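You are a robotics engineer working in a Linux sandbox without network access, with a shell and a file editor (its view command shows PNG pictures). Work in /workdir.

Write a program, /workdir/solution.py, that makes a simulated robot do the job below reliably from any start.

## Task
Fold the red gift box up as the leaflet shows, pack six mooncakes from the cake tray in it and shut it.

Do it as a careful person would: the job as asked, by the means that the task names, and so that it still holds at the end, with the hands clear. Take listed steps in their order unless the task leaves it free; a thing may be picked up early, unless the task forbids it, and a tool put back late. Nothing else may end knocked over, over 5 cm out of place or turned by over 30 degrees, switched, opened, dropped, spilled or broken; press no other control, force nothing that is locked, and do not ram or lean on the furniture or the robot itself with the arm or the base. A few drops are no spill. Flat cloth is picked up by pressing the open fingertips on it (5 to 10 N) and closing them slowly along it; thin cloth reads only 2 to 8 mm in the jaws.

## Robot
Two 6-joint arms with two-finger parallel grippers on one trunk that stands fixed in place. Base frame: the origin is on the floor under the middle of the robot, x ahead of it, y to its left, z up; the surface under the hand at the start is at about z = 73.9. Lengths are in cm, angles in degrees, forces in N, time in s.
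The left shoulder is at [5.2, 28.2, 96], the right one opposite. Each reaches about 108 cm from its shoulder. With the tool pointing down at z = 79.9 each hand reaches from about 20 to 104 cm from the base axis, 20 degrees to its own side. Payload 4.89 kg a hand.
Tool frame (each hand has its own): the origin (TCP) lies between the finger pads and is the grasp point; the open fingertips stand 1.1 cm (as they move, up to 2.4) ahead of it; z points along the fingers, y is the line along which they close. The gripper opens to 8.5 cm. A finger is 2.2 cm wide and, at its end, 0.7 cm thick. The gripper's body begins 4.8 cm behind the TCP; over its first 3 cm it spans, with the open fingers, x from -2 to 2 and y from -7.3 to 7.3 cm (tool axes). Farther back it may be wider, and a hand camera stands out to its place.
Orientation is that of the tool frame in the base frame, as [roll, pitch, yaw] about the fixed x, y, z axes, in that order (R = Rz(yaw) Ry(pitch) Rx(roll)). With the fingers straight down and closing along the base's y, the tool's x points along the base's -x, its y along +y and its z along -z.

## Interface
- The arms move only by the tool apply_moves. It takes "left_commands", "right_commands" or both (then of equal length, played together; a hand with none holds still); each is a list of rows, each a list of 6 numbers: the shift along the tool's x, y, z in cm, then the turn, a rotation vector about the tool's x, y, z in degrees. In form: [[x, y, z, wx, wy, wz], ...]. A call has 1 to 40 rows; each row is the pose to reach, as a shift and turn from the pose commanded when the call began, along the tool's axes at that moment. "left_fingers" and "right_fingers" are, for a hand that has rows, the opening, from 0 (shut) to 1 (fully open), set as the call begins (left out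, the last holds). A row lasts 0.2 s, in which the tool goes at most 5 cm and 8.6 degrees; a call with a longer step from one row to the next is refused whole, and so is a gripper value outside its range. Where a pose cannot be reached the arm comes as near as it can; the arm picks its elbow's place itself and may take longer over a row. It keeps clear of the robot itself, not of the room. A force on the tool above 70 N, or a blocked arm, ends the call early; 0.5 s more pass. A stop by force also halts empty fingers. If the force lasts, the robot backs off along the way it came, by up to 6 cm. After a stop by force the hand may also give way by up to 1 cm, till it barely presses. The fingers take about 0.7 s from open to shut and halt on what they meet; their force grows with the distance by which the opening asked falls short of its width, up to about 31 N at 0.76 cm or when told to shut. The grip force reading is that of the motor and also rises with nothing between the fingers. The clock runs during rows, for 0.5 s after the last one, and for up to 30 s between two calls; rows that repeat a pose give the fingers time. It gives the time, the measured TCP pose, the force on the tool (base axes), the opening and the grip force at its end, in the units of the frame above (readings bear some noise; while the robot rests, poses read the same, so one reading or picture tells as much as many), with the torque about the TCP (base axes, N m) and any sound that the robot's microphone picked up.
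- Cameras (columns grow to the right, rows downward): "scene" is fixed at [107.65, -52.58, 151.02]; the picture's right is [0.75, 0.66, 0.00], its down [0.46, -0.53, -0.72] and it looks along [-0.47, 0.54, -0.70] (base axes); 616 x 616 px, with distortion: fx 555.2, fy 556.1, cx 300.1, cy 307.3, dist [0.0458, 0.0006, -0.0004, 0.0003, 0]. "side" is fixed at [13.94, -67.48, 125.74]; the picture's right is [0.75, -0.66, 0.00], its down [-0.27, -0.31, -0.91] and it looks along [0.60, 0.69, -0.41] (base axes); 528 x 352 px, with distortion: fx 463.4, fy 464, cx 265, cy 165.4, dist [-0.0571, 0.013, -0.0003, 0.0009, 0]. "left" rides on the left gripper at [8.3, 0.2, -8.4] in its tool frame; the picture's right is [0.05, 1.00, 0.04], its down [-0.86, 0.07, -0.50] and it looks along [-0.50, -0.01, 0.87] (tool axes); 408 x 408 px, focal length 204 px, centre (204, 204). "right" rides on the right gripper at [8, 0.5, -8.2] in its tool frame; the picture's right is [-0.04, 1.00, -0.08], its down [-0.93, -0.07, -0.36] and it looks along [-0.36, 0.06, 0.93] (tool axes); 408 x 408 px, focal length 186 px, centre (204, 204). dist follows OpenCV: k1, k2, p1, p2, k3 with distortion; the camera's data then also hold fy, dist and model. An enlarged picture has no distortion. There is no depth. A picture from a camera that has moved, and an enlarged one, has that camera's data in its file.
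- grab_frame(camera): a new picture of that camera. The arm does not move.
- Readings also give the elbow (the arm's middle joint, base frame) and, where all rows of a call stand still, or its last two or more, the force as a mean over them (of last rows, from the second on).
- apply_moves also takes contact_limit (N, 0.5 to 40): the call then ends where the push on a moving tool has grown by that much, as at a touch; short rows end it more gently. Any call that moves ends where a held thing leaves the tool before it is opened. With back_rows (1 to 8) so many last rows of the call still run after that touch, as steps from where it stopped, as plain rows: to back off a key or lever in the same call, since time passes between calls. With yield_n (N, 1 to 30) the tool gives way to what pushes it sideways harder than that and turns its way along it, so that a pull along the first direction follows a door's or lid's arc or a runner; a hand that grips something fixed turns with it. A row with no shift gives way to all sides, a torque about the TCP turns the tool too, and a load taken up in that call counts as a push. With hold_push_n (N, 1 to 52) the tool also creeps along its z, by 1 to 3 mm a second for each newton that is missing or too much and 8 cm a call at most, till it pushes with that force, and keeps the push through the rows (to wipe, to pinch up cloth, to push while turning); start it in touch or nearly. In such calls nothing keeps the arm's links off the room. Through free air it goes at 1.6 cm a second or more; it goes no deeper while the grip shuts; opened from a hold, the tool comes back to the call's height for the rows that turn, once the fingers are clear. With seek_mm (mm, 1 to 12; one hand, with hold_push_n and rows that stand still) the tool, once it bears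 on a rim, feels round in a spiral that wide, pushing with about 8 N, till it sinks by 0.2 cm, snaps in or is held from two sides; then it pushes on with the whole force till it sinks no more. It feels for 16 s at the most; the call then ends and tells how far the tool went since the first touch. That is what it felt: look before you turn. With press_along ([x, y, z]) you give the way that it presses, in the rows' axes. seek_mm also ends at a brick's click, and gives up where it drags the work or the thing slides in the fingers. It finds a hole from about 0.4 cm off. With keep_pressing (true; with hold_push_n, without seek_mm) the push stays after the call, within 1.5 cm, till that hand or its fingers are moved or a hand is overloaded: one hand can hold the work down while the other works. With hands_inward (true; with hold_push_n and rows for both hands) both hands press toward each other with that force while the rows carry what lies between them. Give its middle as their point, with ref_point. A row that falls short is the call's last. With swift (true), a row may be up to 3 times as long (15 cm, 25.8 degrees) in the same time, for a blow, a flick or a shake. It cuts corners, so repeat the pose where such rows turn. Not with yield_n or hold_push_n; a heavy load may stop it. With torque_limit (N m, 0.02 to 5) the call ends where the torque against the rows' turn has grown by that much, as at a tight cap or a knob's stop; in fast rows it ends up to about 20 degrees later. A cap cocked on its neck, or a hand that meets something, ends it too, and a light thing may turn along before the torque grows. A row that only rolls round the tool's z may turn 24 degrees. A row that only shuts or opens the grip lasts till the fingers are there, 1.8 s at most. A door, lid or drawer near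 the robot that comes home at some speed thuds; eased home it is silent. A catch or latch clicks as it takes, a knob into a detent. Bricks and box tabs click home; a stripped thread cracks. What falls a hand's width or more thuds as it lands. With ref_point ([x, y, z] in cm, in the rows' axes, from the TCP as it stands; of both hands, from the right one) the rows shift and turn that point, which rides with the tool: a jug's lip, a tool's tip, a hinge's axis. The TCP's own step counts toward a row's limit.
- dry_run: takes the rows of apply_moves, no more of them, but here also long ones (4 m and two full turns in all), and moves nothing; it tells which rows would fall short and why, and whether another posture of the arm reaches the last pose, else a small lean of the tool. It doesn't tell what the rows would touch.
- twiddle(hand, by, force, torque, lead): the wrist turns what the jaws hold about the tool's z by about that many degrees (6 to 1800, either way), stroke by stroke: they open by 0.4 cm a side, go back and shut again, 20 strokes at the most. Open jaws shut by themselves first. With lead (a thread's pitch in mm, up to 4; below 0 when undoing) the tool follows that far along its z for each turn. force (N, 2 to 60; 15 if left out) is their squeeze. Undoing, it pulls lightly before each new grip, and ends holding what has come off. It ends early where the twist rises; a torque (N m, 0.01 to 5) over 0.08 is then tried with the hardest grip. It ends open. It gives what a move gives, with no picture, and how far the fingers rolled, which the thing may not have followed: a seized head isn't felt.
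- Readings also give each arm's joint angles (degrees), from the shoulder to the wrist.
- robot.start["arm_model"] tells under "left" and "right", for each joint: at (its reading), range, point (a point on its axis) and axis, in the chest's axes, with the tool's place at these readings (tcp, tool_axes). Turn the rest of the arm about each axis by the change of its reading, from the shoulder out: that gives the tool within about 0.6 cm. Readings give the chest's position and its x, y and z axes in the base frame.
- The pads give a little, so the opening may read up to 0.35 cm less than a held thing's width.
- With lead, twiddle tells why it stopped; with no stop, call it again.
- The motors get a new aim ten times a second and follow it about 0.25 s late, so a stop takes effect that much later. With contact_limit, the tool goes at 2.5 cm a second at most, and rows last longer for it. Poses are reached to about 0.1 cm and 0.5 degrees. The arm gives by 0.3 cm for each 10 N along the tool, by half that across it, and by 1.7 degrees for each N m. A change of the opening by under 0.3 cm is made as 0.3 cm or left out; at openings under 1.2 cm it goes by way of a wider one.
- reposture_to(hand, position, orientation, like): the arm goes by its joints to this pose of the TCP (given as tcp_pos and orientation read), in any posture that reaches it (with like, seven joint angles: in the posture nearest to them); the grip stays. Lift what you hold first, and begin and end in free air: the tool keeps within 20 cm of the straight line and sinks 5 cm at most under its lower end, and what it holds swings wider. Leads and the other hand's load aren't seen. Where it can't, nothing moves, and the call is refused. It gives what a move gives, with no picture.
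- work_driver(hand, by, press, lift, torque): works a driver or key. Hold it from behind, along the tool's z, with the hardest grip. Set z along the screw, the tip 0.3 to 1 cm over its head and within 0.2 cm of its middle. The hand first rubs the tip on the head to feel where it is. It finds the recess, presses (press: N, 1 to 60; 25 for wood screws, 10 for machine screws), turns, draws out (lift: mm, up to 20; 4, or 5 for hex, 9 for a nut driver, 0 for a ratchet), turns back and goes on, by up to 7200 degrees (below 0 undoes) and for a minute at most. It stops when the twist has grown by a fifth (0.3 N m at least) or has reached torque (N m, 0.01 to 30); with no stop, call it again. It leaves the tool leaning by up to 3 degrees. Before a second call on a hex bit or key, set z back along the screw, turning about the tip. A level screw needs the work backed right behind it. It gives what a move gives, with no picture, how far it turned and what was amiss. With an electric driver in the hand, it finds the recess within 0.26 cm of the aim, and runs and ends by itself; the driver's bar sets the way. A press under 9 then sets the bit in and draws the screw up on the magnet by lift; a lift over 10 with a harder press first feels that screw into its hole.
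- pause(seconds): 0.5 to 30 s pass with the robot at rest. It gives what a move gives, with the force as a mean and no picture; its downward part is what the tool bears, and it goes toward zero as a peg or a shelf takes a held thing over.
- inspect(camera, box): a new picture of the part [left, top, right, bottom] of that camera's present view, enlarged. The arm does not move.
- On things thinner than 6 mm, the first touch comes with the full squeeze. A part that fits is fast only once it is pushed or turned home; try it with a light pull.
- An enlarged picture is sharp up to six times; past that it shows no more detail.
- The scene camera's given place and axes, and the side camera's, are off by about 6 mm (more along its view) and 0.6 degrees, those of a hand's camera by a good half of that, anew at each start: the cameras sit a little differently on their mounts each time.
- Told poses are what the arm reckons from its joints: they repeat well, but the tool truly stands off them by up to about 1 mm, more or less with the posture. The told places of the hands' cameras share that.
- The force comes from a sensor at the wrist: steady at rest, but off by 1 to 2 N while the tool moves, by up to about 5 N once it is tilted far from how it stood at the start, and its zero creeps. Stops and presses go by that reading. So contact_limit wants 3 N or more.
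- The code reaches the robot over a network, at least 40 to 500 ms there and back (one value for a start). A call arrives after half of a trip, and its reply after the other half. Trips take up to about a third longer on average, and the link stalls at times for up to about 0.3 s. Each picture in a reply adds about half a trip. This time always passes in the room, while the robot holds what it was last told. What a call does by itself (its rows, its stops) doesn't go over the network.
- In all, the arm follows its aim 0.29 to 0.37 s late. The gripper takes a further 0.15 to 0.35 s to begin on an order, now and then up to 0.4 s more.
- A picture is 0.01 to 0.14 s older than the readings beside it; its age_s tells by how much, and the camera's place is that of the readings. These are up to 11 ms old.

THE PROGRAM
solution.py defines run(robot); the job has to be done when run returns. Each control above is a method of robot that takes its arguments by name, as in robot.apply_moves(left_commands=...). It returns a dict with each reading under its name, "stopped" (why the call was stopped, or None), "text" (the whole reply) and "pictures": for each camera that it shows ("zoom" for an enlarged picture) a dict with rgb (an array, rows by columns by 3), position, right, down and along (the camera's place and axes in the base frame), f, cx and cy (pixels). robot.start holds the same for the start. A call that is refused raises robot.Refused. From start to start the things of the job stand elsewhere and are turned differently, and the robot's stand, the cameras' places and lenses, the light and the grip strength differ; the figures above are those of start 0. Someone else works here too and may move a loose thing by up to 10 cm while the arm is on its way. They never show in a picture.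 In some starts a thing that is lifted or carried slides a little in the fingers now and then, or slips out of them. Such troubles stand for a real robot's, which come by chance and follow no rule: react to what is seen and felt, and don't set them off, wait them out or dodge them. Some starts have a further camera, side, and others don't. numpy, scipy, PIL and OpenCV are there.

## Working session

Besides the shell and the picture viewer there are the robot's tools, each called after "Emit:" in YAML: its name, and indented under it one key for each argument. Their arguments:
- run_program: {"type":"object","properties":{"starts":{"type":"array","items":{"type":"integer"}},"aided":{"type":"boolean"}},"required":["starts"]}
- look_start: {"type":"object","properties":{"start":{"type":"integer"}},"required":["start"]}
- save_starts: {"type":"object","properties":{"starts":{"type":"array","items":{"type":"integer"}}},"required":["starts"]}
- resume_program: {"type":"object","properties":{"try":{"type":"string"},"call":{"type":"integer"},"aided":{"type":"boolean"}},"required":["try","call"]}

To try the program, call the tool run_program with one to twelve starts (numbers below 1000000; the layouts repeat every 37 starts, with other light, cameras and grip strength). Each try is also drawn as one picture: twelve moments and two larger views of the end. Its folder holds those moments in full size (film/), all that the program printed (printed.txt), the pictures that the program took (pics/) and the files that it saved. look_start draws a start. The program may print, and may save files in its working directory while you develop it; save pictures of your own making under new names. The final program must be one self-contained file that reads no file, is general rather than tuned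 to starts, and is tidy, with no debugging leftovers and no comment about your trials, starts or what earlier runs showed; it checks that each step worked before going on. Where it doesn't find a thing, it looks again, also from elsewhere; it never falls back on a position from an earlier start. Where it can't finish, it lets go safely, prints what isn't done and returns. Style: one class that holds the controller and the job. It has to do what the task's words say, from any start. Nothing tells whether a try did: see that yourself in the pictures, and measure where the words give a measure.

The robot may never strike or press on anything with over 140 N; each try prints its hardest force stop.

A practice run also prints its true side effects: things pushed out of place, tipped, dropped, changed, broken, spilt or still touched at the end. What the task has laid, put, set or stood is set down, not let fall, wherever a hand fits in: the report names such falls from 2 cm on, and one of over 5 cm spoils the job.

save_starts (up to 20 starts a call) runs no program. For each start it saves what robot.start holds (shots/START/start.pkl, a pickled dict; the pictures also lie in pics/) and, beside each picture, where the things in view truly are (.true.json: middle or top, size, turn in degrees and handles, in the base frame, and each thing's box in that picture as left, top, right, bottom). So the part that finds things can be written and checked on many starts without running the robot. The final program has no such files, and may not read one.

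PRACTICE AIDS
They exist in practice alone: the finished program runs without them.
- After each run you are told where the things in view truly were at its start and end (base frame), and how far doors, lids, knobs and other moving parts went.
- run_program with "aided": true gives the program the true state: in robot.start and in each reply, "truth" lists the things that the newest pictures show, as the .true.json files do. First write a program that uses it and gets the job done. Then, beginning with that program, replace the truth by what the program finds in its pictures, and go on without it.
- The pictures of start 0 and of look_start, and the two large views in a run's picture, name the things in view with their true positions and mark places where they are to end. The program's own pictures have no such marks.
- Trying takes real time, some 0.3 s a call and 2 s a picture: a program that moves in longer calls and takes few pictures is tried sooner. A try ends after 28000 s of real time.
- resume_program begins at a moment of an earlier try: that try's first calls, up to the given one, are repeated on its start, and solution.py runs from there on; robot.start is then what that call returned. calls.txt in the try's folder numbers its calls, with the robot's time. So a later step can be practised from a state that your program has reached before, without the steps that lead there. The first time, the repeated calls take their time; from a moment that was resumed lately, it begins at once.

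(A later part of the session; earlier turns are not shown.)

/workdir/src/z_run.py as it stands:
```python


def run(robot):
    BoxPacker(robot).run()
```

```bash
cd /workdir && printf 'def run(robot):\n    pass\n' > solution.py
```

```text
(no output)
```

Emit:
resume_program:
  try: "038_start17"
  call: 289

```text
start 17: the program ran to its end; ended at 486 s after 0 calls; force stops 0; side effects: none; picture: runs/039_start17/film.png
truly, at the start (base frame, cm): red gift box middle [77.1, 18.6, 75.0], turned 19.0 degrees; mooncake middle [82.7, -20.5, 76.6], turned -81.0 degrees; red gift box inside top [77.0, 18.7, 75.1], turned 19.0 degrees; mooncake middle [88.5, -16.0, 76.6], turned -1.0 degrees; mooncake middle [93.2, -23.8, 76.6], turned 174.0 degrees; mooncake middle [77.3, -19.0, 76.6], turned 31.0 degrees; mooncake middle [77.8, -29.0, 76.6], turned 48.0 degrees; mooncake middle [83.8, -27.2, 76.6], turned -88.0 degrees; red gift box left back ear middle [62.4, 24.0, 75.0], turned to 0.0 degrees (shut 90.0, open 0.0); red gift box left side middle [65.5, 14.7, 75.0], turned to 0.0 degrees (shut 90.0, open 0.0); red gift box left lid wing middle [60.1, 33.6, 75.0], turned to 0.0 degrees (shut 90.0, open 0.0); red gift box left front ear middle [68.7, 5.4, 75.0], turned to -0.0 degrees (shut 90.0, open 0.0); red gift box back wall middle [73.9, 27.9, 75.0], turned to -0.0 degrees (shut 90.0, open 0.0); red gift box lid middle [70.9, 36.9, 75.0], turned to -0.0 degrees (shut 90.0, open 0.0); cake tray middle [84.2, -21.8, 75.4], turned -70.0 degrees; red gift box lid flap middle [68.0, 45.5, 75.0], turned to 0.0 degrees (shut 90.0, open 0.0)
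truly, at the end (base frame, cm): red gift box middle [72.7, 9.6, 75.0], turned 8.0 degrees; mooncake middle [77.7, 13.1, 76.4], turned 46.0 degrees; red gift box inside top [72.7, 9.7, 75.1], turned 8.0 degrees; mooncake middle [78.4, 7.6, 76.4], turned -1.0 degrees; mooncake middle [72.3, 12.4, 76.4], turned -81.0 degrees; mooncake middle [73.0, 6.8, 76.4], turned -88.0 degrees; mooncake middle [77.8, -29.0, 76.6], turned 48.0 degrees; mooncake middle [93.2, -23.8, 76.6], turned 174.0 degrees; red gift box wall top middle [73.7, 2.7, 80.2], turned to 90.5 degrees (shut 90.0, open 0.0); red gift box inner wall middle [73.7, 3.0, 77.6], turned to 88.8 degrees (shut 90.0, open 0.0); red gift box front wall middle [73.7, 2.5, 77.6], turned to 89.5 degrees (shut 90.0, open 0.0); red gift box left front ear middle [67.1, 1.8, 77.6], turned to 89.6 degrees (shut 90.0, open 0.0); red gift box right front ear middle [80.3, 3.6, 77.6], turned to 89.6 degrees (shut 90.0, open 0.0); red gift box left side middle [63.2, 8.3, 77.6], turned to 89.4 degrees (shut 90.0, open 0.0); red gift box right side middle [82.3, 11.0, 77.6], turned to 89.4 degrees (shut 90.0, open 0.0); red gift box left back ear middle [65.0, 15.5, 77.6], turned to 91.9 degrees (shut 90.0, open 0.0)
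truly, parts that move: red gift box left back ear turns from 90 (shut) to 0 (open) degrees: 0 at the start, -48 to 171.7 on the way, 91.9 at the end; red gift box left side turns from 90 (shut) to 0 (open) degrees: 0 at the start, 0 to 156.9 on the way, 89.4 at the end; red gift box left lid wing turns from 90 (shut) to 0 (open) degrees: 0 at the start, 0 to 172 on the way, 90.7 at the end; red gift box left front ear turns from 90 (shut) to 0 (open) degrees: -0 at the start, -48 to 169.8 on the way, 89.6 at the end; red gift box back wall turns from 90 (shut) to 0 (open) degrees: -0 at the start, -0.3 to 29.4 on the way, 28.8 at the end; red gift box lid turns from 90 (shut) to 0 (open) degrees: -0 at the start, -0.5 to 9.1 on the way, -0.5 at the end; red gift box lid flap turns from 90 (shut) to 0 (open) degrees: 0 at the start, 0 to 159.3 on the way, 48.4 at the end; red gift box front wall turns from 90 (shut) to 0 (open) degrees: -0 at the start, -0 to 90.6 on the way, 89.5 at the end
```

```bash
cd /workdir && cat build.sh && cat src/g_pack.py && wc -l src/*.py
```

```text
#!/bin/bash
# build.sh [devfile]: core.py = the parts; solution.py = core + run() or a dev tail
cd /workdir; cat src/[a-y]_*.py > core.py
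if [ -n "$1" ]; then cat core.py dev.py $1 > solution.py; else cat core.py src/z_run.py > solution.py; fi
python -m py_compile solution.py

    # ---------------------------------------------------------------- packing

    def in_box(self, point):
        return np.all(np.abs(carry(np.linalg.inv(self.box_frame()), point)[:2]) < (9.6, 7.2))

    def view_cakes(self, middle):
        """Views of a spot on the table from two sides and from afar."""
        views = []
        for yaw in (60, -20):
            self.travel({"right": self.lookout("right", middle, yaw, 20)}, {"right": 8.5})
            views.append(self.snap("right"))
        return [*views, self.snap("scene", np.append(middle[:2], self.table))]

    def find_cakes(self):
        """Looks for the cakes that are not yet in the box, from above their last place and on the way to the box."""
        for middle in (self.tray, (self.tray + self.place[:2]) / 2):
            views = self.view_cakes(middle)
            found = [cake for cake in self.spot_cakes(views, middle, 26) if not self.in_box(cake) and self.inland(cake) > 0]
            if found:
                self.cakes = self.measure_cakes(views[:2], found[:len(self.slots)], resize=len(self.slots) == CAKES)
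                self.tray = np.mean(self.cakes, 0)[:2]
                return
        raise RuntimeError("no further cake is to be found")

    def count_cakes(self):
        """Looks which places in the box are still empty, and notes the cakes that lie between places."""
        views = self.view_cakes(self.place)[:2]
        self.look()
        found = [cake for cake in self.spot_cakes(views, self.place, 12, CARD) if self.in_box(cake)][:CAKES]
        apart = cdist(np.reshape(found, (-1, 3))[:, :2], carry(self.box_frame(), SLOTS)[:, :2]) > 1.3
        self.slots = [slot for slot, empty in zip(SLOTS, apart.all(0)) if empty]
        self.cakes = [cake for cake, astray in zip(found, apart.all(1)) if astray]

    def grasp_for(self, cake, others, slot):
        """The yaw and lean that reach a cake and its slot and leave the fingers most room."""
        target = self.place[2] + 45
        options = list(itertools.product(target + np.arange(-105, 76, 15), (0, 12, 20)))
        picks = np.array([on_cake(cake + self.table * Z, *option) for option in options])
        drops = [self.box_frame() @ on_cake(slot, 45, lean) for _, lean in options]
        opening = self.cake_size[0] + 1.2
        room = self.clearance([Part("right", opening, [*(pose(3.5 * Z) @ picks), *drops])]).reshape(2, -1).min(0)
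        things = [carry(self.box_frame(), self.box_points(self.angles))]
        things += [other + COMPASS * self.cake_size[0] / 2 + Z * (self.table + 1.5) for other in others]
        spheres = self.hand_spheres("right", opening)
        free = [np.min(cdist(carry(pick, spheres[:, :3]), np.vstack(things)).min(1) - spheres[:, 3]) for pick in picks]
        effort = [abs(yaw - target) / 300 + lean / 50 for yaw, lean in options]
        return options[np.argmax(3 * np.minimum(room, 0) + np.minimum(free, 0.5) - effort)]

    def pick_cake(self, slot):
        """Takes the next cake in a grip too light to dent it; gives the hand's lean, or None if the cake has gone."""
        def urgency(cake):
            beyond_reach = max(0, -self.posture("right", on_cake(cake + self.table * Z, 0, 0), 0)[2][0])
            return np.linalg.norm(cake[:2] - self.place[:2]) - 50 * beyond_reach

        cake, *self.cakes = sorted(self.cakes, key=urgency)
        yaw, lean = self.grasp_for(cake, self.cakes, slot)
        self.travel({"right": self.lifted(on_cake(cake + self.table * Z, yaw, lean), 12)}, {"right": self.cake_size[0] + 1.2})
        for height in (3, 0):
            views = [self.snap("right")]
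            seen = [spot for spot in self.spot_cakes(views, cake, 4, cake[2]) if np.linalg.norm(spot - cake) < 1]
            if not seen:
                self.cakes = []
                return None
            cake = self.measure_cakes(views, seen[:1])[0]
            if not self.move({"right": [on_cake(cake + (self.table + up) * Z, yaw, lean) for up in (3, height)]}, touch=4):
                raise RuntimeError("the fingers met something beside a cake")
        opening = self.cake_size[0]
        for _ in range(7):
            self.move(jaws={"right": opening}, dwell=2)
            squeeze = self.squeeze("right")
            if squeeze > 2.3:
                return lean
            self.move(jaws={"right": opening + 0.35}, dwell=1)  # the jaws make no small step but by way of a larger one
            opening -= (3.8 - squeeze) / 22
        raise RuntimeError("the jaws found no cake")

    def lay_cake(self, slot, lean):
        """Carries the held cake low to the front wall, over it and down to its slot; tells whether it got there."""
        start = np.linalg.inv(self.box_frame()) @ self.aim["right"]
        low, high, gate = TRAY + self.cake_size[1] + 0.7, WALL + 1.3, np.array([slot[0], -12, 0])
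        stops = [] if self.in_box(self.aim["right"][:3, 3]) else [gate + low * Z, gate + high * Z]
        path = [on_cake(stop, 45, lean) for stop in (*stops, slot + high * Z, slot + high * Z, slot + 1.2 * Z)]
        start[2, 3] = path[0][2, 3]
        if not self.work({"right": [start, start, *path]}, step=2.5, loaded=True) or self.squeeze("right") < 0.7:
            return False
        self.work({"right": [on_cake(slot, 45, lean)]}, step=0.25, touch=3, loaded=True)
        self.move(jaws={"right": self.jaws["right"] + 0.9}, dwell=2)
        return True

    def pack_cake(self):
        """Takes one cake to the next empty place, and looks into the box after a slip and after the last one."""
        if not self.cakes:
            self.find_cakes()
        lean = self.pick_cake(self.slots[0])
        if lean is not None:
            laid = self.lay_cake(self.slots[0], lean)
            self.withdraw()
            if laid and len(self.slots) > 1:
                self.slots = self.slots[1:]
                self.look()
            else:
                self.count_cakes()

    # ---------------------------------------------------------------- the job

    def do_step(self, name, parts, expected):
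        """Works one crease and sees that its panel stays where it should."""
        action, slack = {"side": (self.fold_up, 12), "wing": (self.fold_up, 7), "flap": (self.fold_up, 16),
                         "ear": (self.fold_ear, 20), "front": (self.raise_front, 15), "inner": (self.roll_front, 20),
                         "back": (self.crease_back, 12), "lid": (self.shut_lid, 5)}[name.removesuffix(" wall").split()[-1]]
        self.take_up(parts)
        self.bent.add(name)
        action(name, *parts)
        self.angles[name] = expected
        self.withdraw()
        outermost = "front wall" if name == "inner wall" else name
        self.look([outermost])
        if self.angles[outermost] < expected - slack:
            raise RuntimeError(f"the {name} did not stay folded")
        if name == "inner wall":
            self.angles |= dict.fromkeys(LOCKED, 90)
            self.bent -= LOCKED
        elif name.endswith(("ear", "wing")):
            self.angles[name] = expected
            self.bent.remove(name)

    def let_go(self):
        """Opens the jaws a little and lifts the hands off the work."""
        self.move(jaws={hand: min(8.5, self.width(hand) + 1.3) for hand in HANDS}, dwell=2)
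        self.withdraw()

    def do_job(self):
        """Goes through the leaflet's steps, packing the cakes before the last; after a setback it looks and tries again."""
        self.survey()
        setbacks = 0
        for _ in range(60):
            try:
                name, parts = self.choose(self.stages)
                if name == "lid" and self.slots:
                    self.pack_cake()
                    continue
                self.do_step(name, parts, self.stages[0][name])
                del self.stages[0][name]
                self.stages, setbacks = [stage for stage in self.stages if stage], 0
                if not self.stages:
                    return self.travel({})
            except RuntimeError:
                setbacks += 1
                if setbacks > 5:
                    raise
                self.let_go()
                self.cakes = []
                self.look([name for name in PANELS if name in self.bent])
                if setbacks % 2 == 0:
                    self.chart_table(self.look_round(26))
        raise RuntimeError("the work makes no headway")

    def run(self):
        try:
            self.do_job()
            print("The box is folded, packed with six mooncakes and shut.")
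        except (RuntimeError, self.robot.Refused) as trouble:
            left = ", ".join(name for stage in self.stages for name in stage)
            print(f"Not done, as {trouble}. Still to fold: {left}. Cakes still to pack: {len(self.slots)}.")
            with contextlib.suppress(RuntimeError, self.robot.Refused):
                self.let_go()
  268 src/a_head.py
  192 src/b_arms.py
  229 src/c_eyes.py
  100 src/d_room.py
  168 src/e_plan.py
  188 src/f_fold.py
  167 src/g_pack.py
    4 src/z_run.py
 1316 total
```

```bash
cd /workdir && cat src/a_head.py src/b_arms.py
```

```text
"""Folds the red gift box as its leaflet shows, packs six mooncakes in it and shuts it.

Lengths are in cm, angles in degrees and forces in N. The box frame has its origin on the table
under the middle of the box's floor, with y toward the lid and z up.
"""
import contextlib
import itertools
import re
from collections import namedtuple

import cv2
import numpy as np
from scipy import ndimage, optimize
from scipy.spatial.distance import cdist
from scipy.spatial.transform import Rotation

X, Y, Z = np.eye(3)
HANDS = ("left", "right")
OTHER = {"left": "right", "right": "left"}
OUTWARD = {"left": 1, "right": -1}
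CARD = 0.15  # thickness of the card
WALL = 5.2  # height of the box's walls
FRONT = 10.67  # from the front wall's crease to the inner wall's cut edge
LID = 13.77  # from the lid's hinge to the flap's
BRIM = 4.47  # depth of the wings and of the flap
TRAY = 0.4  # height of the tray's bottom over the table
HOVER = 11  # height of a TCP that is clear of the box's walls
SLOTS = [np.array([x, y, CARD]) for x in (5.4, 0, -5.4) for y in (2.8, -2.6)]
CAKES = len(SLOTS)
COMPASS = np.array([[np.cos(angle), np.sin(angle), 0] for angle in np.arange(48) * np.pi / 24])

# The leaflet's pictures in turn: the creases of each, with the angles that they spring back to.
STAGES = [{"near side": 82, "far side": 82},
          {"near front ear": 92, "far front ear": 92, "near back ear": 92, "far back ear": 92},
          {"front wall": 42}, {"inner wall": 90}, {"near wing": 91, "far wing": 91, "flap": 86},
          {"back wall": 30}, {"lid": 90}]

# The creases that stay square once the inner wall's tabs have locked.
LOCKED = {"front wall", "wall top", "inner wall", "near front ear", "far front ear", "near side", "far side"}

# Orders in which the left and the right hand pass their start (0), their rest (1) and their goal (2).
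ROUTES = ["02 02", "022 002", "002 022", "0112 0022", "0022 0112", "012 012", "0122 0112", "0112 0122"]

# A hand's share in a step: its opening, and poses in the box frame that it takes, from the first on.
Part = namedtuple("Part", "hand opening poses")


def mirrored(half):
    return half + [(-x, y) for x, y in reversed(half)]


def cut_blank():
    """Panel name -> (parent, a point of its crease, its way out from the crease, flat outline)."""
    panels = {
        "floor": (None, (0, 0), (0, 1), mirrored([(9.6, -7.2), (9.6, 7.2)])),
        "front wall": ("floor", (0, -7.2), (0, -1), mirrored([(9.73, -7.2), (9.73, -12.4)])),
        "wall top": ("front wall", (0, -12.4), (0, -1), mirrored([(9.4, -12.4), (9.4, -12.9)])),
        "inner wall": ("wall top", (0, -12.9), (0, -1), mirrored(
            [(9.4, -12.9), (9.1, -17.87), (7, -17.87), (7, -18.08), (3.7, -18.08), (3.7, -17.87)])),
        "back wall": ("floor", (0, 7.2), (0, 1), mirrored([(9.73, 7.2), (9.73, 12.4)])),
        "lid": ("back wall", (0, 12.4), (0, 1), mirrored([(9.3, 12.4), (9.3, 26.17)])),
        "flap": ("lid", (0, 26.17), (0, 1), mirrored([(8.8, 26.17), (7.65, 30.64)])),
    }
    wing = [(9.3, 12.85), (10, 13), (10.8, 13.5), (11.4, 14.1), (13.77, 17.87), (13.77, 23.95), (9.3, 25.7)]
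    for end, sx in (("near", -1), ("far", 1)):
        side = [(9.6, -6.95), (14.8, -6.95), (14.8, 6.95), (9.6, 6.95)]
        panels[f"{end} side"] = ("floor", (sx * 9.6, 0), (sx, 0), np.multiply(side, (sx, 1)))
        panels[f"{end} wing"] = ("lid", (sx * 9.3, 20.5), (sx, 0), np.multiply(wing, (sx, 1)))
        for corner, sy, far in (("front", -1, 12.9), ("back", 1, 12.57)):
            ear = [(9.8, 6.95), (14.66, 6.95), (14.66, far - 2), (13.67, far), (9.8, far)]
            panels[f"{end} {corner} ear"] = (f"{end} side", (sx * 9.6, sy * 6.95), (0, sy), np.multiply(ear, (sx, sy)))
    return {name: (parent, np.append(hinge, CARD / 2), np.append(out, 0.0), np.insert(np.array(outline, float), 2, CARD / 2, 1))
            for name, (parent, hinge, out, outline) in panels.items()}


PANELS = cut_blank()


def cos(angle):
    return np.cos(np.radians(angle))


def sin(angle):
    return np.sin(np.radians(angle))


def unit(vectors):
    return vectors / (np.linalg.norm(vectors, axis=-1, keepdims=True) + 1e-9)


def turn(vector):
    """The matrix of a rotation vector."""
    return cv2.Rodrigues(np.radians(np.asarray(vector, float)))[0]


def pose(position, rotation=np.eye(3)):
    matrix = np.eye(4)
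    matrix[:3, :3], matrix[:3, 3] = rotation, position
    return matrix


def carry(matrix, points):
    return np.asarray(points) @ matrix[:3, :3].T + matrix[:3, 3]


def attitude(yaw=0, lean=(0, 0)):
    """Fingers down, the camera toward -x at yaw 0, and the wrist leaning toward (x, y) by that much."""
    return turn([-lean[1], lean[0], 0]) @ turn(yaw * Z) @ np.diag([-1.0, 1, -1])


def attitude_of(tcp):
    """(yaw, lean x, lean y) of a hand's pose."""
    back = -tcp[:3, 2]
    lean = unit(back[:2]) * np.degrees(np.arctan2(np.hypot(*back[:2]), back[2]))
    ahead = -turn([lean[1], -lean[0], 0]) @ tcp[:3, 0]
    return np.array([np.degrees(np.arctan2(ahead[1], ahead[0])), *lean])


def finger_length(opening):
    """How far the fingertips stand ahead of the TCP."""
    return np.interp(opening, [0, 2, 4, 6, 7.5, 8.5], [2.4, 2.38, 2.22, 1.9, 1.5, 1.1])


def fingertip(point, rotation, opening=0):
    """The TCP pose that puts the middle of the fingertips at a point."""
    return pose(point, rotation) @ pose(-finger_length(opening) * Z)


def gap(a, b):
    """Distance and angle between two poses."""
    trace = np.sum(a[:3, :3] * b[:3, :3])
    return np.linalg.norm(a[:3, 3] - b[:3, 3]), np.degrees(np.arccos(np.clip((trace - 1) / 2, -1, 1)))


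def blend(a, b, share):
    """A pose between two others; the yaw never passes through 180 degrees, where the wrist ends."""
    yaw, *lean = attitude_of(a) * (1 - share) + attitude_of(b) * share
    return pose(a[:3, 3] * (1 - share) + b[:3, 3] * share, attitude(yaw, lean))


def subdivide(paths, step, swing=7.5):
    """Cuts the hands' equally long paths into common rows, without their first poses."""
    rows = {hand: [] for hand in paths}
    for legs in zip(*(zip(path, path[1:]) for path in paths.values())):
        size = max(max(gap(a, b)[0] / step, np.linalg.norm(attitude_of(a) - attitude_of(b)) / swing) for a, b in legs)
        count = max(1, int(np.ceil(size - 1e-6)))
        for hand, (a, b) in zip(paths, legs):
            rows[hand] += [blend(a, b, (k + 1) / count) for k in range(count)]
    return rows


def fold(angles):
    """Panel name -> the motion that takes it from the flat blank to its place in the box frame."""
    frames = {None: np.eye(4)}
    for name, (parent, hinge, out, _) in PANELS.items():
        rotation = turn(angles[name] * np.array([out[1], -out[0], 0]))
        frames[name] = frames[parent] @ pose(hinge - rotation @ hinge, rotation)
    return frames


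def rim_points(outline, spacing):
    """Points along a polygon's sides, and the sides' directions there."""
    points, ways = [], []
    for a, b in zip(outline, np.roll(outline, -1, 0)):
        count = int(np.linalg.norm(b - a) / spacing + 0.3)
        points += [a + (b - a) * (k + 0.5) / count for k in range(count)]
        ways += [unit(b - a)] * count
    return np.array(points), np.array(ways)


RIMS = {name: rim_points(panel[3], 0.7) for name, panel in PANELS.items()}


def sample(image, pixels, outside=np.nan):
    """An image's values at (column, row) places."""
    return ndimage.map_coordinates(image, [pixels[..., 1], pixels[..., 0]], output=float, order=1, cval=outside)


def shade(image, hull, value=1):
    """Fills a polygon that is given in fractions of pixels."""
    cv2.fillPoly(image, [np.round(np.clip(hull, -4000, 4000) * 16).astype(np.int32)], value, shift=4)


def pressing(spot, yaw, lean):
    """The shut hand just touching the card at a spot."""
    rotation = attitude(yaw, lean)
    return fingertip([*spot, CARD + np.abs(rotation[2, :2]) @ [0.85, 0.3]], rotation)


def on_side(sx, y, lean, height=2.6):
    """The hand astride a side wall that sags outward, and then holding it upright; it leans along the wall."""
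    return [fingertip([sx * x, y, height], attitude(-90 * np.sign(y), (0, lean))) for x in (10.1, 9.6)]


def on_front(lean, height=2.4):
    """The hand astride the front wall, leaning along it."""
    return fingertip([0, -6.95, height], attitude(0, (lean, 0)))


def hooking(name, out, up):
    """The upright hand with its narrow face so far out from a crease that lies on the table."""
    _, hinge, way, _ = PANELS[name]
    return fingertip(hinge * [1, 1, 0] + way * (out + 1.1) + Z * up, attitude(-90 * way[1]))


def overbending(name, depth, angle):
    """The hand on the back of a panel, pressing it over to an angle."""
    radius = depth - np.interp(angle, [90, 130], [1.4, 0.7])
    return hooking(name, radius * cos(angle) + 0.08 * sin(angle), radius * sin(angle) + 0.08 * (1 - cos(angle)))


def at_ear(name, inward, outward, lean):
    """The hand near an ear's crease, so far in from the side wall and out along it."""
    _, hinge, way, _ = PANELS[name]
    point = [hinge[0] - np.sign(hinge[0]) * inward, hinge[1] + way[1] * outward, 1.6]
    return fingertip(point, attitude(-90 * way[1], (0, lean)))


def rolling(y, z, lean, tilt, aside):
    """The hand with its jaws across the front wall and tilted out from it, with their middle so far aside of a point."""
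    return fingertip([0, y, z + abs(sin(lean))], attitude(0, (lean, -tilt))) @ pose(aside * Y)


def clamping():
    """The hand astride the near half of the double front wall, leaning away from its far half."""
    return pose(-4 * X) @ rolling(-7.3, 0.8, -24, 0, 0.4)


def on_ridge(height):
    """The shut hand over the far end of the double front wall."""
    return fingertip([8, -6.85, height], attitude(-90, (0, 15)))


def on_flap(angle):
    """The hand that pinches the flap while the back wall and the lid stand at an angle."""
    tilt = min(0.9 * angle - 25, 8)
    point = [0, 7.2 + (WALL + LID) * cos(angle) - 2 * sin(tilt), (WALL + LID) * sin(angle) + 2 * cos(tilt)]
    return fingertip(point, attitude(0, (0, -tilt)))


def poking(hand, y, z, beyond=0):
    """The shut hand leaning to its own side, with the leading edge of its tips at a point or beyond it."""
    side = OUTWARD[hand]
    return fingertip([0, y, z], attitude(-90 * side, (0, 35 * side))) @ pose([1.1, 0, beyond])


def under_lid(angle, radius=WALL + LID + 0.08):
    """The left hand under the lid's end while the back wall and the lid stand at an angle."""
    return poking("left", 7.2 + radius * cos(angle), radius * sin(angle), np.interp(angle, [0, 30, 60], [0, 0.2, 1.5]))


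def on_lid(angle, radius=None):
    """The left hand on the lid while that leans by an angle from the upright back wall."""
    radius = radius or np.interp(angle, [0, 45, 70, 90], [4.5, 6.5, 9, 10])
    short = 2.2 * np.tan(np.radians(max(0, angle - 55)))
    return poking("left", 7.2 - radius * sin(angle), WALL + CARD + radius * cos(angle), -short)


def tucking(lid, flap, radius=3):
    """The right hand on the flap while the lid leans by an angle and the flap stands out from plumb by another."""
    return poking("right", 7.12 - LID * sin(lid) - radius * sin(flap), WALL + LID * cos(lid) - radius * cos(flap))


def on_cake(foot, yaw, lean):
    """The hand round the cake that stands on a point, with level jaws and leaning toward its camera."""
    return fingertip(foot + 0.95 * Z, attitude(yaw, (-lean * cos(yaw), -lean * sin(yaw))), 4.4)


class BoxPacker:
    """The controller of both arms, their eyes and the job."""

    def __init__(self, robot):
        self.robot = robot
        self.reading = robot.start
        self.aim = {hand: self.measured(hand) for hand in HANDS}
        self.jaws = {hand: min(self.width(hand), 8.5) for hand in HANDS}
        self.lens = {hand: np.linalg.inv(self.aim[hand]) @ self.camera_pose(robot.start["pictures"][hand]) for hand in HANDS}
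        self.mount_error = {camera: np.zeros(6) for camera in robot.start["pictures"]}
        self.overviews = {camera: self.view(camera, picture) for camera, picture in robot.start["pictures"].items()}
        self.warm_level = {}  # camera -> warmth that parts wood, card and cakes from floor, tray and leaflet
        self.card_red = {}  # camera -> redness of the table and of the card
        self.table = 74.0
        self.place = None  # x, y and yaw of the box
        self.angles = dict.fromkeys(PANELS, 0.0)
        self.bent = set()  # panels whose creases have been worked on
        self.table_edge = None  # inward normal and offset of the edge next to the robot
        self.room = np.zeros(3), np.full((1, 1, 1), 99.0)  # a grid's corner and its distances from things
        self.stages = [dict(stage) for stage in STAGES]  # what is still to be folded
        self.ways = {}  # step -> the ways to do it
        self.cakes = []  # x, y and height of the foot of those that are still to be packed
        self.slots = list(SLOTS)  # places in the box that are still empty
        self.tray = None  # x and y where the cakes were last seen
        self.clicks = 0  # how many the microphone has picked up
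        self.cake_size = np.array([4.6, 2.6])  # diameter and height, until they are measured

    # ---------------------------------------------------------------- readings and motion

    def measured(self, hand):
        rotation = Rotation.from_euler("xyz", self.reading[hand + "_orientation"], degrees=True)
        return pose(self.reading[hand + "_tcp_pos"], rotation.as_matrix())

    def force(self, hand):
        return np.array(self.reading.get(hand + "_mean force", self.reading[hand + "_wrist_force"]))

    def width(self, hand):
        return self.reading[hand + "_gripper_width"]

    def squeeze(self, hand):
        return self.reading[hand + "_finger_force"]

    def move(self, paths=None, jaws=None, step=4.5, dwell=0, touch=None, loaded=False):
        """Takes hands through lists of poses, together, and tells whether they got to the end.

        A push that grows by `touch` ends the move; so does losing the load of a `loaded` hand.
        """
        jaws = dict(jaws or {})
        paths = {hand: [self.aim[hand]] for hand in jaws} | (paths or {})
        count = max(map(len, paths.values())) + dwell
        rows = subdivide({hand: [self.aim[hand], *path] + [path[-1]] * (count - len(path))
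                          for hand, path in paths.items()}, step)
        self.jaws.update(jaws)
        done, total = 0, len(next(iter(rows.values())))
        while done < total:
            order = {"contact_limit": touch} if touch else {}
            order |= {hand + "_fingers": float(np.clip(jaws.pop(hand) / 8.5, 0, 1)) for hand in list(jaws)}
            for hand in rows:
                steps = np.linalg.inv(self.aim[hand]) @ np.array(rows[hand][done:done + 40])
                turns = Rotation.from_matrix(steps[:, :3, :3]).as_rotvec(degrees=True)
                order[hand + "_commands"] = np.hstack([steps[:, :3, 3], turns]).tolist()
            self.reading = self.robot.apply_moves(**order)
            self.clicks += self.reading["text"].count("click")
            why = self.reading["stopped"]
            for hand in rows:
                self.aim[hand] = self.measured(hand) if why else rows[hand][done:done + 40][-1]
            if not why:
                done += 40
            elif "left the tool" in why and not loaded:
                row = re.search(r"row (\d+)", why)
                done += max(1, int(row[1]) - 2) if row else 1
                rows_left = subdivide({hand: [self.aim[hand], *rows[hand][min(done, total - 1):]] for hand in rows}, step)
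                rows, done, total = rows_left, 0, len(next(iter(rows_left.values())))
            elif touch or loaded:
                return False
            else:
                raise RuntimeError(why)
        return True

    # ---------------------------------------------------------------- reach and clearance

    def hand_spheres(self, hand, opening):
        """Spheres (x, y, z, radius) in the tool frame that cover a hand and its camera, fingers first."""
        pad, tip = opening / 2, finger_length(opening)
        finger = [(x, pad + y, tip - z, r) for y, z, r in ((0.4, 0.5, 0.55), (0.55, 1.7, 0.65), (0.7, 3.1, 0.8))
                  for x in (-0.55, 0.55)]
        finger += [(x, pad + 0.75, tip - 4.6, 0.95) for x in (-1.1, 1.1)]
        finger += [(0, pad + 2.4, tip - 5.3, 0.9), (0, 4.1 + 0.58 * pad, -4.6 - 0.42 * pad, 1.1),
                   (0, 5.5 + 0.15 * pad, -6.3 - 0.56 * pad, 1.2), (0, 1 + pad / 2, -5.2, 2.1), (0, 1.6, -8.4, 3.1)]
        spheres = [(x, side * y, z, r) for x, y, z, r in finger for side in (-1, 1)]
        spheres += [(0, 0, -11.7, 4.2), (0, 0, -15.7, 4.4), (0, 0, -20, 4.6), (0, 0, -24.2, 5), (0, 0, -27.5, 4.5)]
        spheres += [(-4.5, 0, -12, 2.7), (5.5, 0, -10.5, 1.5), (*carry(self.lens[hand], -1.6 * Z), 2.7)]
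        return np.array(spheres)

    def posture(self, hand, tcps, opening):
        """For each TCP pose, the centres of the spheres that cover arm and hand; their radii; the reach to spare."""
        tcps = np.reshape(tcps, (-1, 4, 4))
        side = OUTWARD[hand]
        shoulder = np.array([6, side * 42, 96.0])
        wrist = tcps[:, :3, 3] - 24.2 * tcps[:, :3, 2]
        dx, dy = (wrist - shoulder)[:, :2].T
        heading = np.arctan2(dy, dx) + side * np.arcsin(np.minimum(1, 13.4 / np.hypot(dx, dy)))
        across = np.stack([-np.sin(heading), np.cos(heading), 0 * heading], 1)
        link = unit(np.cross(tcps[:, :3, 2], across))
        knee = wrist - 10 * link
        forearm_end = knee + side * 13.4 * across
        span = np.linalg.norm(forearm_end - shoulder, axis=1)
        way = unit(forearm_end - shoulder)
        along = np.minimum(42.5, (span ** 2 + 42.5 ** 2 - 39.2 ** 2) / (2 * span))[:, None]
        elbow = shoulder + along * way + np.sqrt(42.5 ** 2 - along ** 2) * np.cross(way, across)
        roll = np.degrees(np.arccos(np.clip(-np.sum(tcps[:, :3, 0] * link, 1), -1, 1)))
        arm = [wrist - 5 * link, knee, knee - 3 * link] + [knee + side * d * across for d in (6, 11, 15)]
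        arm += [*np.linspace(forearm_end, elbow, 7)[1:], *np.linspace(elbow, shoulder, 7)[:5] - side * 12 * across]
        own = self.hand_spheres(hand, opening)
        centres = np.einsum("nij,kj->nki", tcps[:, :3, :3], own[:, :3]) + tcps[:, None, :3, 3]
        return (np.concatenate([centres, np.stack(arm, 1)], 1), np.append(own[:, 3], np.repeat([4.8, 6, 4.8, 7], [4, 2, 5, 6])),
                np.minimum(80.7 - span, (168 - roll) / 4))

    def box_points(self, angles):
        """Points in the box frame on the rims of the panels."""
        frames = fold(angles)
        return np.vstack([carry(frames[name], rim) for name, (rim, _) in RIMS.items()])

    def clearance(self, parts, frames=np.eye(4), obstacles=None, charted=True):
        """For each frame and pose, the least room to the arms' reach, to things about and to each other.

        Where several frames are given they are the box's, and the arms are kept off its walls too.
        """
        shape = *np.shape(frames)[:-2], max(len(part.poses) for part in parts)
        bodies, room = [], np.inf
        for hand, opening, poses in parts:
            centres, radii, spare = self.posture(hand, frames[..., None, :, :] @ np.array(poses), opening)
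            if charted:
                spare = np.minimum(spare, np.min(self.elbow_room(centres) - radii, 1))
            if obstacles is not None:
                spare = np.minimum(spare, [np.min(cdist(body, obstacles).min(1) - radii) for body in centres])
            if frames.ndim == 3:
                boxes = np.repeat(frames, len(poses), 0)
                arm = (centres[:, radii > 4] - boxes[:, None, :3, 3]) @ boxes[:, :3, :3]
                apart = np.linalg.norm(arm - np.clip(arm, [-10, -7.2, 0], [10, 26.2, WALL]), axis=-1)
                spare = np.minimum(spare, np.min(apart - radii[radii > 4], 1))
            staying = np.minimum(np.arange(shape[-1]), len(poses) - 1)
            room = np.minimum(room, spare.reshape(*shape[:-1], len(poses))[..., staying])
            bodies.append((centres.reshape(*shape[:-1], len(poses), len(radii), 3)[..., staying, :, :], radii))
        for (one, one_radii), (other, other_radii) in itertools.combinations(bodies, 2):
            for index in zip(*np.nonzero(np.broadcast_to(room.min(-1, keepdims=True) > -3, shape))):
                room[index] = min(room[index], np.min(cdist(one[index], other[index]) - one_radii[:, None] - other_radii))
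        return room

    def lifted(self, tcp, height=HOVER):
        return pose(Z * max(0, self.table + height - tcp[2, 3])) @ tcp

    def beside_box(self, hand, back=9, aside=16):
        """A point so far from the box toward the robot and toward the hand's own side."""
        return self.place[:2] + [-back, OUTWARD[hand] * aside]

    def lookout(self, hand, point, yaw=0, height=26):
        """An upright pose over a point, or as near to that as the hand reaches."""
        shoulder = np.array([6, 42 * OUTWARD[hand]])
        way = point[:2] - shoulder
        return pose([*(shoulder + way * min(1, 85 / np.linalg.norm(way))), self.table + height], attitude(yaw))

    def travel(self, goals, jaws=None):
        """Takes the hands to their goals through free air; a hand without a goal goes to its rest."""
        rests = {hand: self.lookout(hand, self.beside_box(hand, 20, 30), height=18) for hand in HANDS}
        goals, jaws = rests | goals, jaws or {}
        box = carry(self.box_frame(), self.box_points(self.angles))
        best, least = None, -0.6
        for height, route in itertools.product((HOVER, 19, 27), ROUTES):
            paths = {}
            for hand, order in zip(HANDS, route.split()):
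                stops = self.aim[hand], rests[hand], goals[hand]
                paths[hand] = [stops[0], *(self.lifted(stops[int(k)], height) for k in order), stops[2]]
            rows = subdivide(paths, 2)
            room = self.clearance([Part(hand, jaws.get(hand, self.jaws[hand]), rows[hand]) for hand in HANDS], obstacles=box)
            spare = room.min() - min(1, room[0], room[-1])
            if spare > least:
                best, least = paths, spare
            if spare > -0.2:
                break
        if best is None:
            raise RuntimeError("the hands have no free way")
        self.move({hand: path[1:] for hand, path in best.items()}, jaws, dwell=1)
        self.aim = {hand: self.measured(hand) for hand in HANDS}  # a stop under load leaves the aim uncertain

    def withdraw(self):
        """Lifts both hands straight up, clear of the walls."""
        self.move({hand: [self.lifted(self.aim[hand])] for hand in HANDS})

    def work(self, paths=None, jaws=None, **options):
        """A move with poses in the box frame."""
        return self.move({hand: list(self.box_frame() @ np.array(path)) for hand, path in (paths or {}).items()}, jaws, **options)
```

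```bash
cd /workdir && cat solution.py | head -20; ls -d */ | tail -20; find . -maxdepth 3 -name "038_start17" ; sed -n 286,320p $(find . -maxdepth 3 -name "038_start17")/calls.txt | cut -c1-200
```

```text
def run(robot):
    pass
__pycache__/
old/
pics/
runs/
shots/
src/
start0/
v/
./runs/038_start17
286 485.5 s apply_moves
287 485.6 s grab_frame
288 485.6 s grab_frame
289 485.7 s inspect
290 489.0 s apply_moves
291 489.1 s grab_frame
292 492.3 s apply_moves
293 492.3 s grab_frame
294 494.5 s apply_moves
295 496.6 s apply_moves
296 497.7 s apply_moves
297 499.5 s apply_moves
298 501.2 s apply_moves
299 502.4 s apply_moves
300 503.9 s apply_moves
301 509.9 s apply_moves
302 511.6 s apply_moves
303 513.4 s apply_moves
304 514.5 s apply_moves
305 514.6 s grab_frame
306 514.7 s grab_frame
307 514.8 s inspect
308 518.7 s apply_moves
309 518.8 s grab_frame
310 522.0 s apply_moves
311 522.0 s grab_frame
312 524.2 s apply_moves
313 525.9 s apply_moves
314 531.9 s apply_moves
315 533.6 s apply_moves
316 535.4 s apply_moves
317 536.5 s apply_moves
318 539.1 s apply_moves
319 539.1 s grab_frame
320 542.7 s apply_moves
```

Emit:
resume_program:
  try: "038_start17"
  call: 296

```text
start 17: the program ran to its end; ended at 498 s after 0 calls; force stops 0; side effects: mc cake broken; picture: runs/040_start17/film.png
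truly, at the start (base frame, cm): red gift box middle [77.1, 18.6, 75.0], turned 19.0 degrees; mooncake middle [82.7, -20.5, 76.6], turned -81.0 degrees; red gift box inside top [77.0, 18.7, 75.1], turned 19.0 degrees; mooncake middle [88.5, -16.0, 76.6], turned -1.0 degrees; mooncake middle [93.2, -23.8, 76.6], turned 174.0 degrees; mooncake middle [77.3, -19.0, 76.6], turned 31.0 degrees; mooncake middle [77.8, -29.0, 76.6], turned 48.0 degrees; mooncake middle [83.8, -27.2, 76.6], turned -88.0 degrees; red gift box left back ear middle [62.4, 24.0, 75.0], turned to 0.0 degrees (shut 90.0, open 0.0); red gift box left side middle [65.5, 14.7, 75.0], turned to 0.0 degrees (shut 90.0, open 0.0); red gift box left lid wing middle [60.1, 33.6, 75.0], turned to 0.0 degrees (shut 90.0, open 0.0); red gift box left front ear middle [68.7, 5.4, 75.0], turned to -0.0 degrees (shut 90.0, open 0.0); red gift box back wall middle [73.9, 27.9, 75.0], turned to -0.0 degrees (shut 90.0, open 0.0); red gift box lid middle [70.9, 36.9, 75.0], turned to -0.0 degrees (shut 90.0, open 0.0); cake tray middle [84.2, -21.8, 75.4], turned -70.0 degrees; red gift box lid flap middle [68.0, 45.5, 75.0], turned to 0.0 degrees (shut 90.0, open 0.0)
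truly, at the end (base frame, cm): red gift box middle [72.7, 9.6, 75.0], turned 8.0 degrees; mooncake middle [77.7, 13.1, 76.4], turned 46.0 degrees; red gift box inside top [72.7, 9.7, 75.1], turned 8.0 degrees; mooncake middle [78.4, 7.6, 76.4], turned -1.0 degrees; mooncake middle [72.3, 12.4, 76.4], turned -81.0 degrees; mooncake middle [73.0, 6.8, 76.4], turned -88.0 degrees; mooncake middle [77.7, -29.0, 76.6], turned 48.0 degrees; mooncake middle [93.2, -23.8, 76.6], turned 174.0 degrees; cake tray middle [84.2, -21.8, 75.4], turned -70.0 degrees; red gift box lid flap middle [69.3, 33.7, 86.1], turned to 48.4 degrees (shut 90.0, open 0.0); red gift box left lid wing middle [61.2, 25.3, 82.6], turned to 90.7 degrees (shut 90.0, open 0.0); red gift box lid middle [70.2, 27.3, 80.7], turned to -0.5 degrees (shut 90.0, open 0.0); red gift box right lid wing middle [79.4, 27.9, 82.6], turned to 90.9 degrees (shut 90.0, open 0.0); red gift box left back ear middle [65.0, 15.5, 77.6], turned to 91.9 degrees (shut 90.0, open 0.0); red gift box front wall middle [73.7, 2.5, 77.6], turned to 89.5 degrees (shut 90.0, open 0.0); red gift box wall top middle [73.7, 2.7, 80.2], turned to 90.5 degrees (shut 90.0, open 0.0)
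truly, parts that move: red gift box left back ear turns from 90 (shut) to 0 (open) degrees: 0 at the start, 0 to 91.9 on the way, 91.9 at the end; red gift box left side turns from 90 (shut) to 0 (open) degrees: 0 at the start, 0 to 89.4 on the way, 89.4 at the end; red gift box left lid wing turns from 90 (shut) to 0 (open) degrees: 0 at the start, 0 to 90.7 on the way, 90.7 at the end; red gift box left front ear turns from 90 (shut) to 0 (open) degrees: -0 at the start, -0 to -0 on the way, -0 at the end; red gift box back wall turns from 90 (shut) to 0 (open) degrees: -0 at the start, -0 to 28.8 on the way, 28.8 at the end; red gift box lid turns from 90 (shut) to 0 (open) degrees: -0 at the start, -0.5 to -0 on the way, -0.5 at the end; red gift box lid flap turns from 90 (shut) to 0 (open) degrees: 0 at the start, 0 to 48.4 on the way, 48.4 at the end; red gift box wall top turns from 90 (shut) to 0 (open) degrees: 90.5 at the start, 90.5 to 90.5 on the way, 90.5 at the end
```

Emit:
resume_program:
  try: "038_start17"
  call: 294

```text
start 17: the program ran to its end; ended at 495 s after 0 calls; force stops 0; side effects: none; picture: runs/041_start17/film.png
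truly, at the start (base frame, cm): red gift box middle [77.1, 18.6, 75.0], turned 19.0 degrees; mooncake middle [82.7, -20.5, 76.6], turned -81.0 degrees; red gift box inside top [77.0, 18.7, 75.1], turned 19.0 degrees; mooncake middle [88.5, -16.0, 76.6], turned -1.0 degrees; mooncake middle [93.2, -23.8, 76.6], turned 174.0 degrees; mooncake middle [77.3, -19.0, 76.6], turned 31.0 degrees; mooncake middle [77.8, -29.0, 76.6], turned 48.0 degrees; mooncake middle [83.8, -27.2, 76.6], turned -88.0 degrees; red gift box left back ear middle [62.4, 24.0, 75.0], turned to 0.0 degrees (shut 90.0, open 0.0); red gift box left side middle [65.5, 14.7, 75.0], turned to 0.0 degrees (shut 90.0, open 0.0); red gift box left lid wing middle [60.1, 33.6, 75.0], turned to 0.0 degrees (shut 90.0, open 0.0); red gift box left front ear middle [68.7, 5.4, 75.0], turned to -0.0 degrees (shut 90.0, open 0.0); red gift box back wall middle [73.9, 27.9, 75.0], turned to -0.0 degrees (shut 90.0, open 0.0); red gift box lid middle [70.9, 36.9, 75.0], turned to -0.0 degrees (shut 90.0, open 0.0); cake tray middle [84.2, -21.8, 75.4], turned -70.0 degrees; red gift box lid flap middle [68.0, 45.5, 75.0], turned to 0.0 degrees (shut 90.0, open 0.0)
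truly, at the end (base frame, cm): red gift box middle [72.7, 9.6, 75.0], turned 8.0 degrees; mooncake middle [77.7, 13.1, 76.4], turned 46.0 degrees; red gift box inside top [72.7, 9.7, 75.1], turned 8.0 degrees; mooncake middle [78.4, 7.6, 76.4], turned -1.0 degrees; mooncake middle [72.3, 12.4, 76.4], turned -81.0 degrees; mooncake middle [73.0, 6.8, 76.4], turned -88.0 degrees; mooncake middle [77.8, -29.0, 76.6], turned 48.0 degrees; mooncake middle [93.2, -23.8, 76.6], turned 174.0 degrees; cake tray middle [84.2, -21.8, 75.4], turned -70.0 degrees; red gift box lid flap middle [69.3, 33.7, 86.1], turned to 48.4 degrees (shut 90.0, open 0.0); red gift box left lid wing middle [61.2, 25.3, 82.6], turned to 90.7 degrees (shut 90.0, open 0.0); red gift box lid middle [70.2, 27.3, 80.7], turned to -0.5 degrees (shut 90.0, open 0.0); red gift box right lid wing middle [79.4, 27.9, 82.6], turned to 90.9 degrees (shut 90.0, open 0.0); red gift box left back ear middle [65.0, 15.5, 77.6], turned to 91.9 degrees (shut 90.0, open 0.0); red gift box front wall middle [73.7, 2.5, 77.6], turned to 89.5 degrees (shut 90.0, open 0.0); red gift box wall top middle [73.7, 2.7, 80.2], turned to 90.5 degrees (shut 90.0, open 0.0)
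truly, parts that move: red gift box left back ear turns from 90 (shut) to 0 (open) degrees: 0 at the start, 0 to 91.9 on the way, 91.9 at the end; red gift box left side turns from 90 (shut) to 0 (open) degrees: 0 at the start, 0 to 89.4 on the way, 89.4 at the end; red gift box left lid wing turns from 90 (shut) to 0 (open) degrees: 0 at the start, 0 to 90.7 on the way, 90.7 at the end; red gift box left front ear turns from 90 (shut) to 0 (open) degrees: -0 at the start, -0 to -0 on the way, -0 at the end; red gift box back wall turns from 90 (shut) to 0 (open) degrees: -0 at the start, -0 to 28.8 on the way, 28.8 at the end; red gift box lid turns from 90 (shut) to 0 (open) degrees: -0 at the start, -0.5 to -0 on the way, -0.5 at the end; red gift box lid flap turns from 90 (shut) to 0 (open) degrees: 0 at the start, 0 to 48.4 on the way, 48.4 at the end; red gift box wall top turns from 90 (shut) to 0 (open) degrees: 90.5 at the start, 90.5 to 90.5 on the way, 90.5 at the end
```

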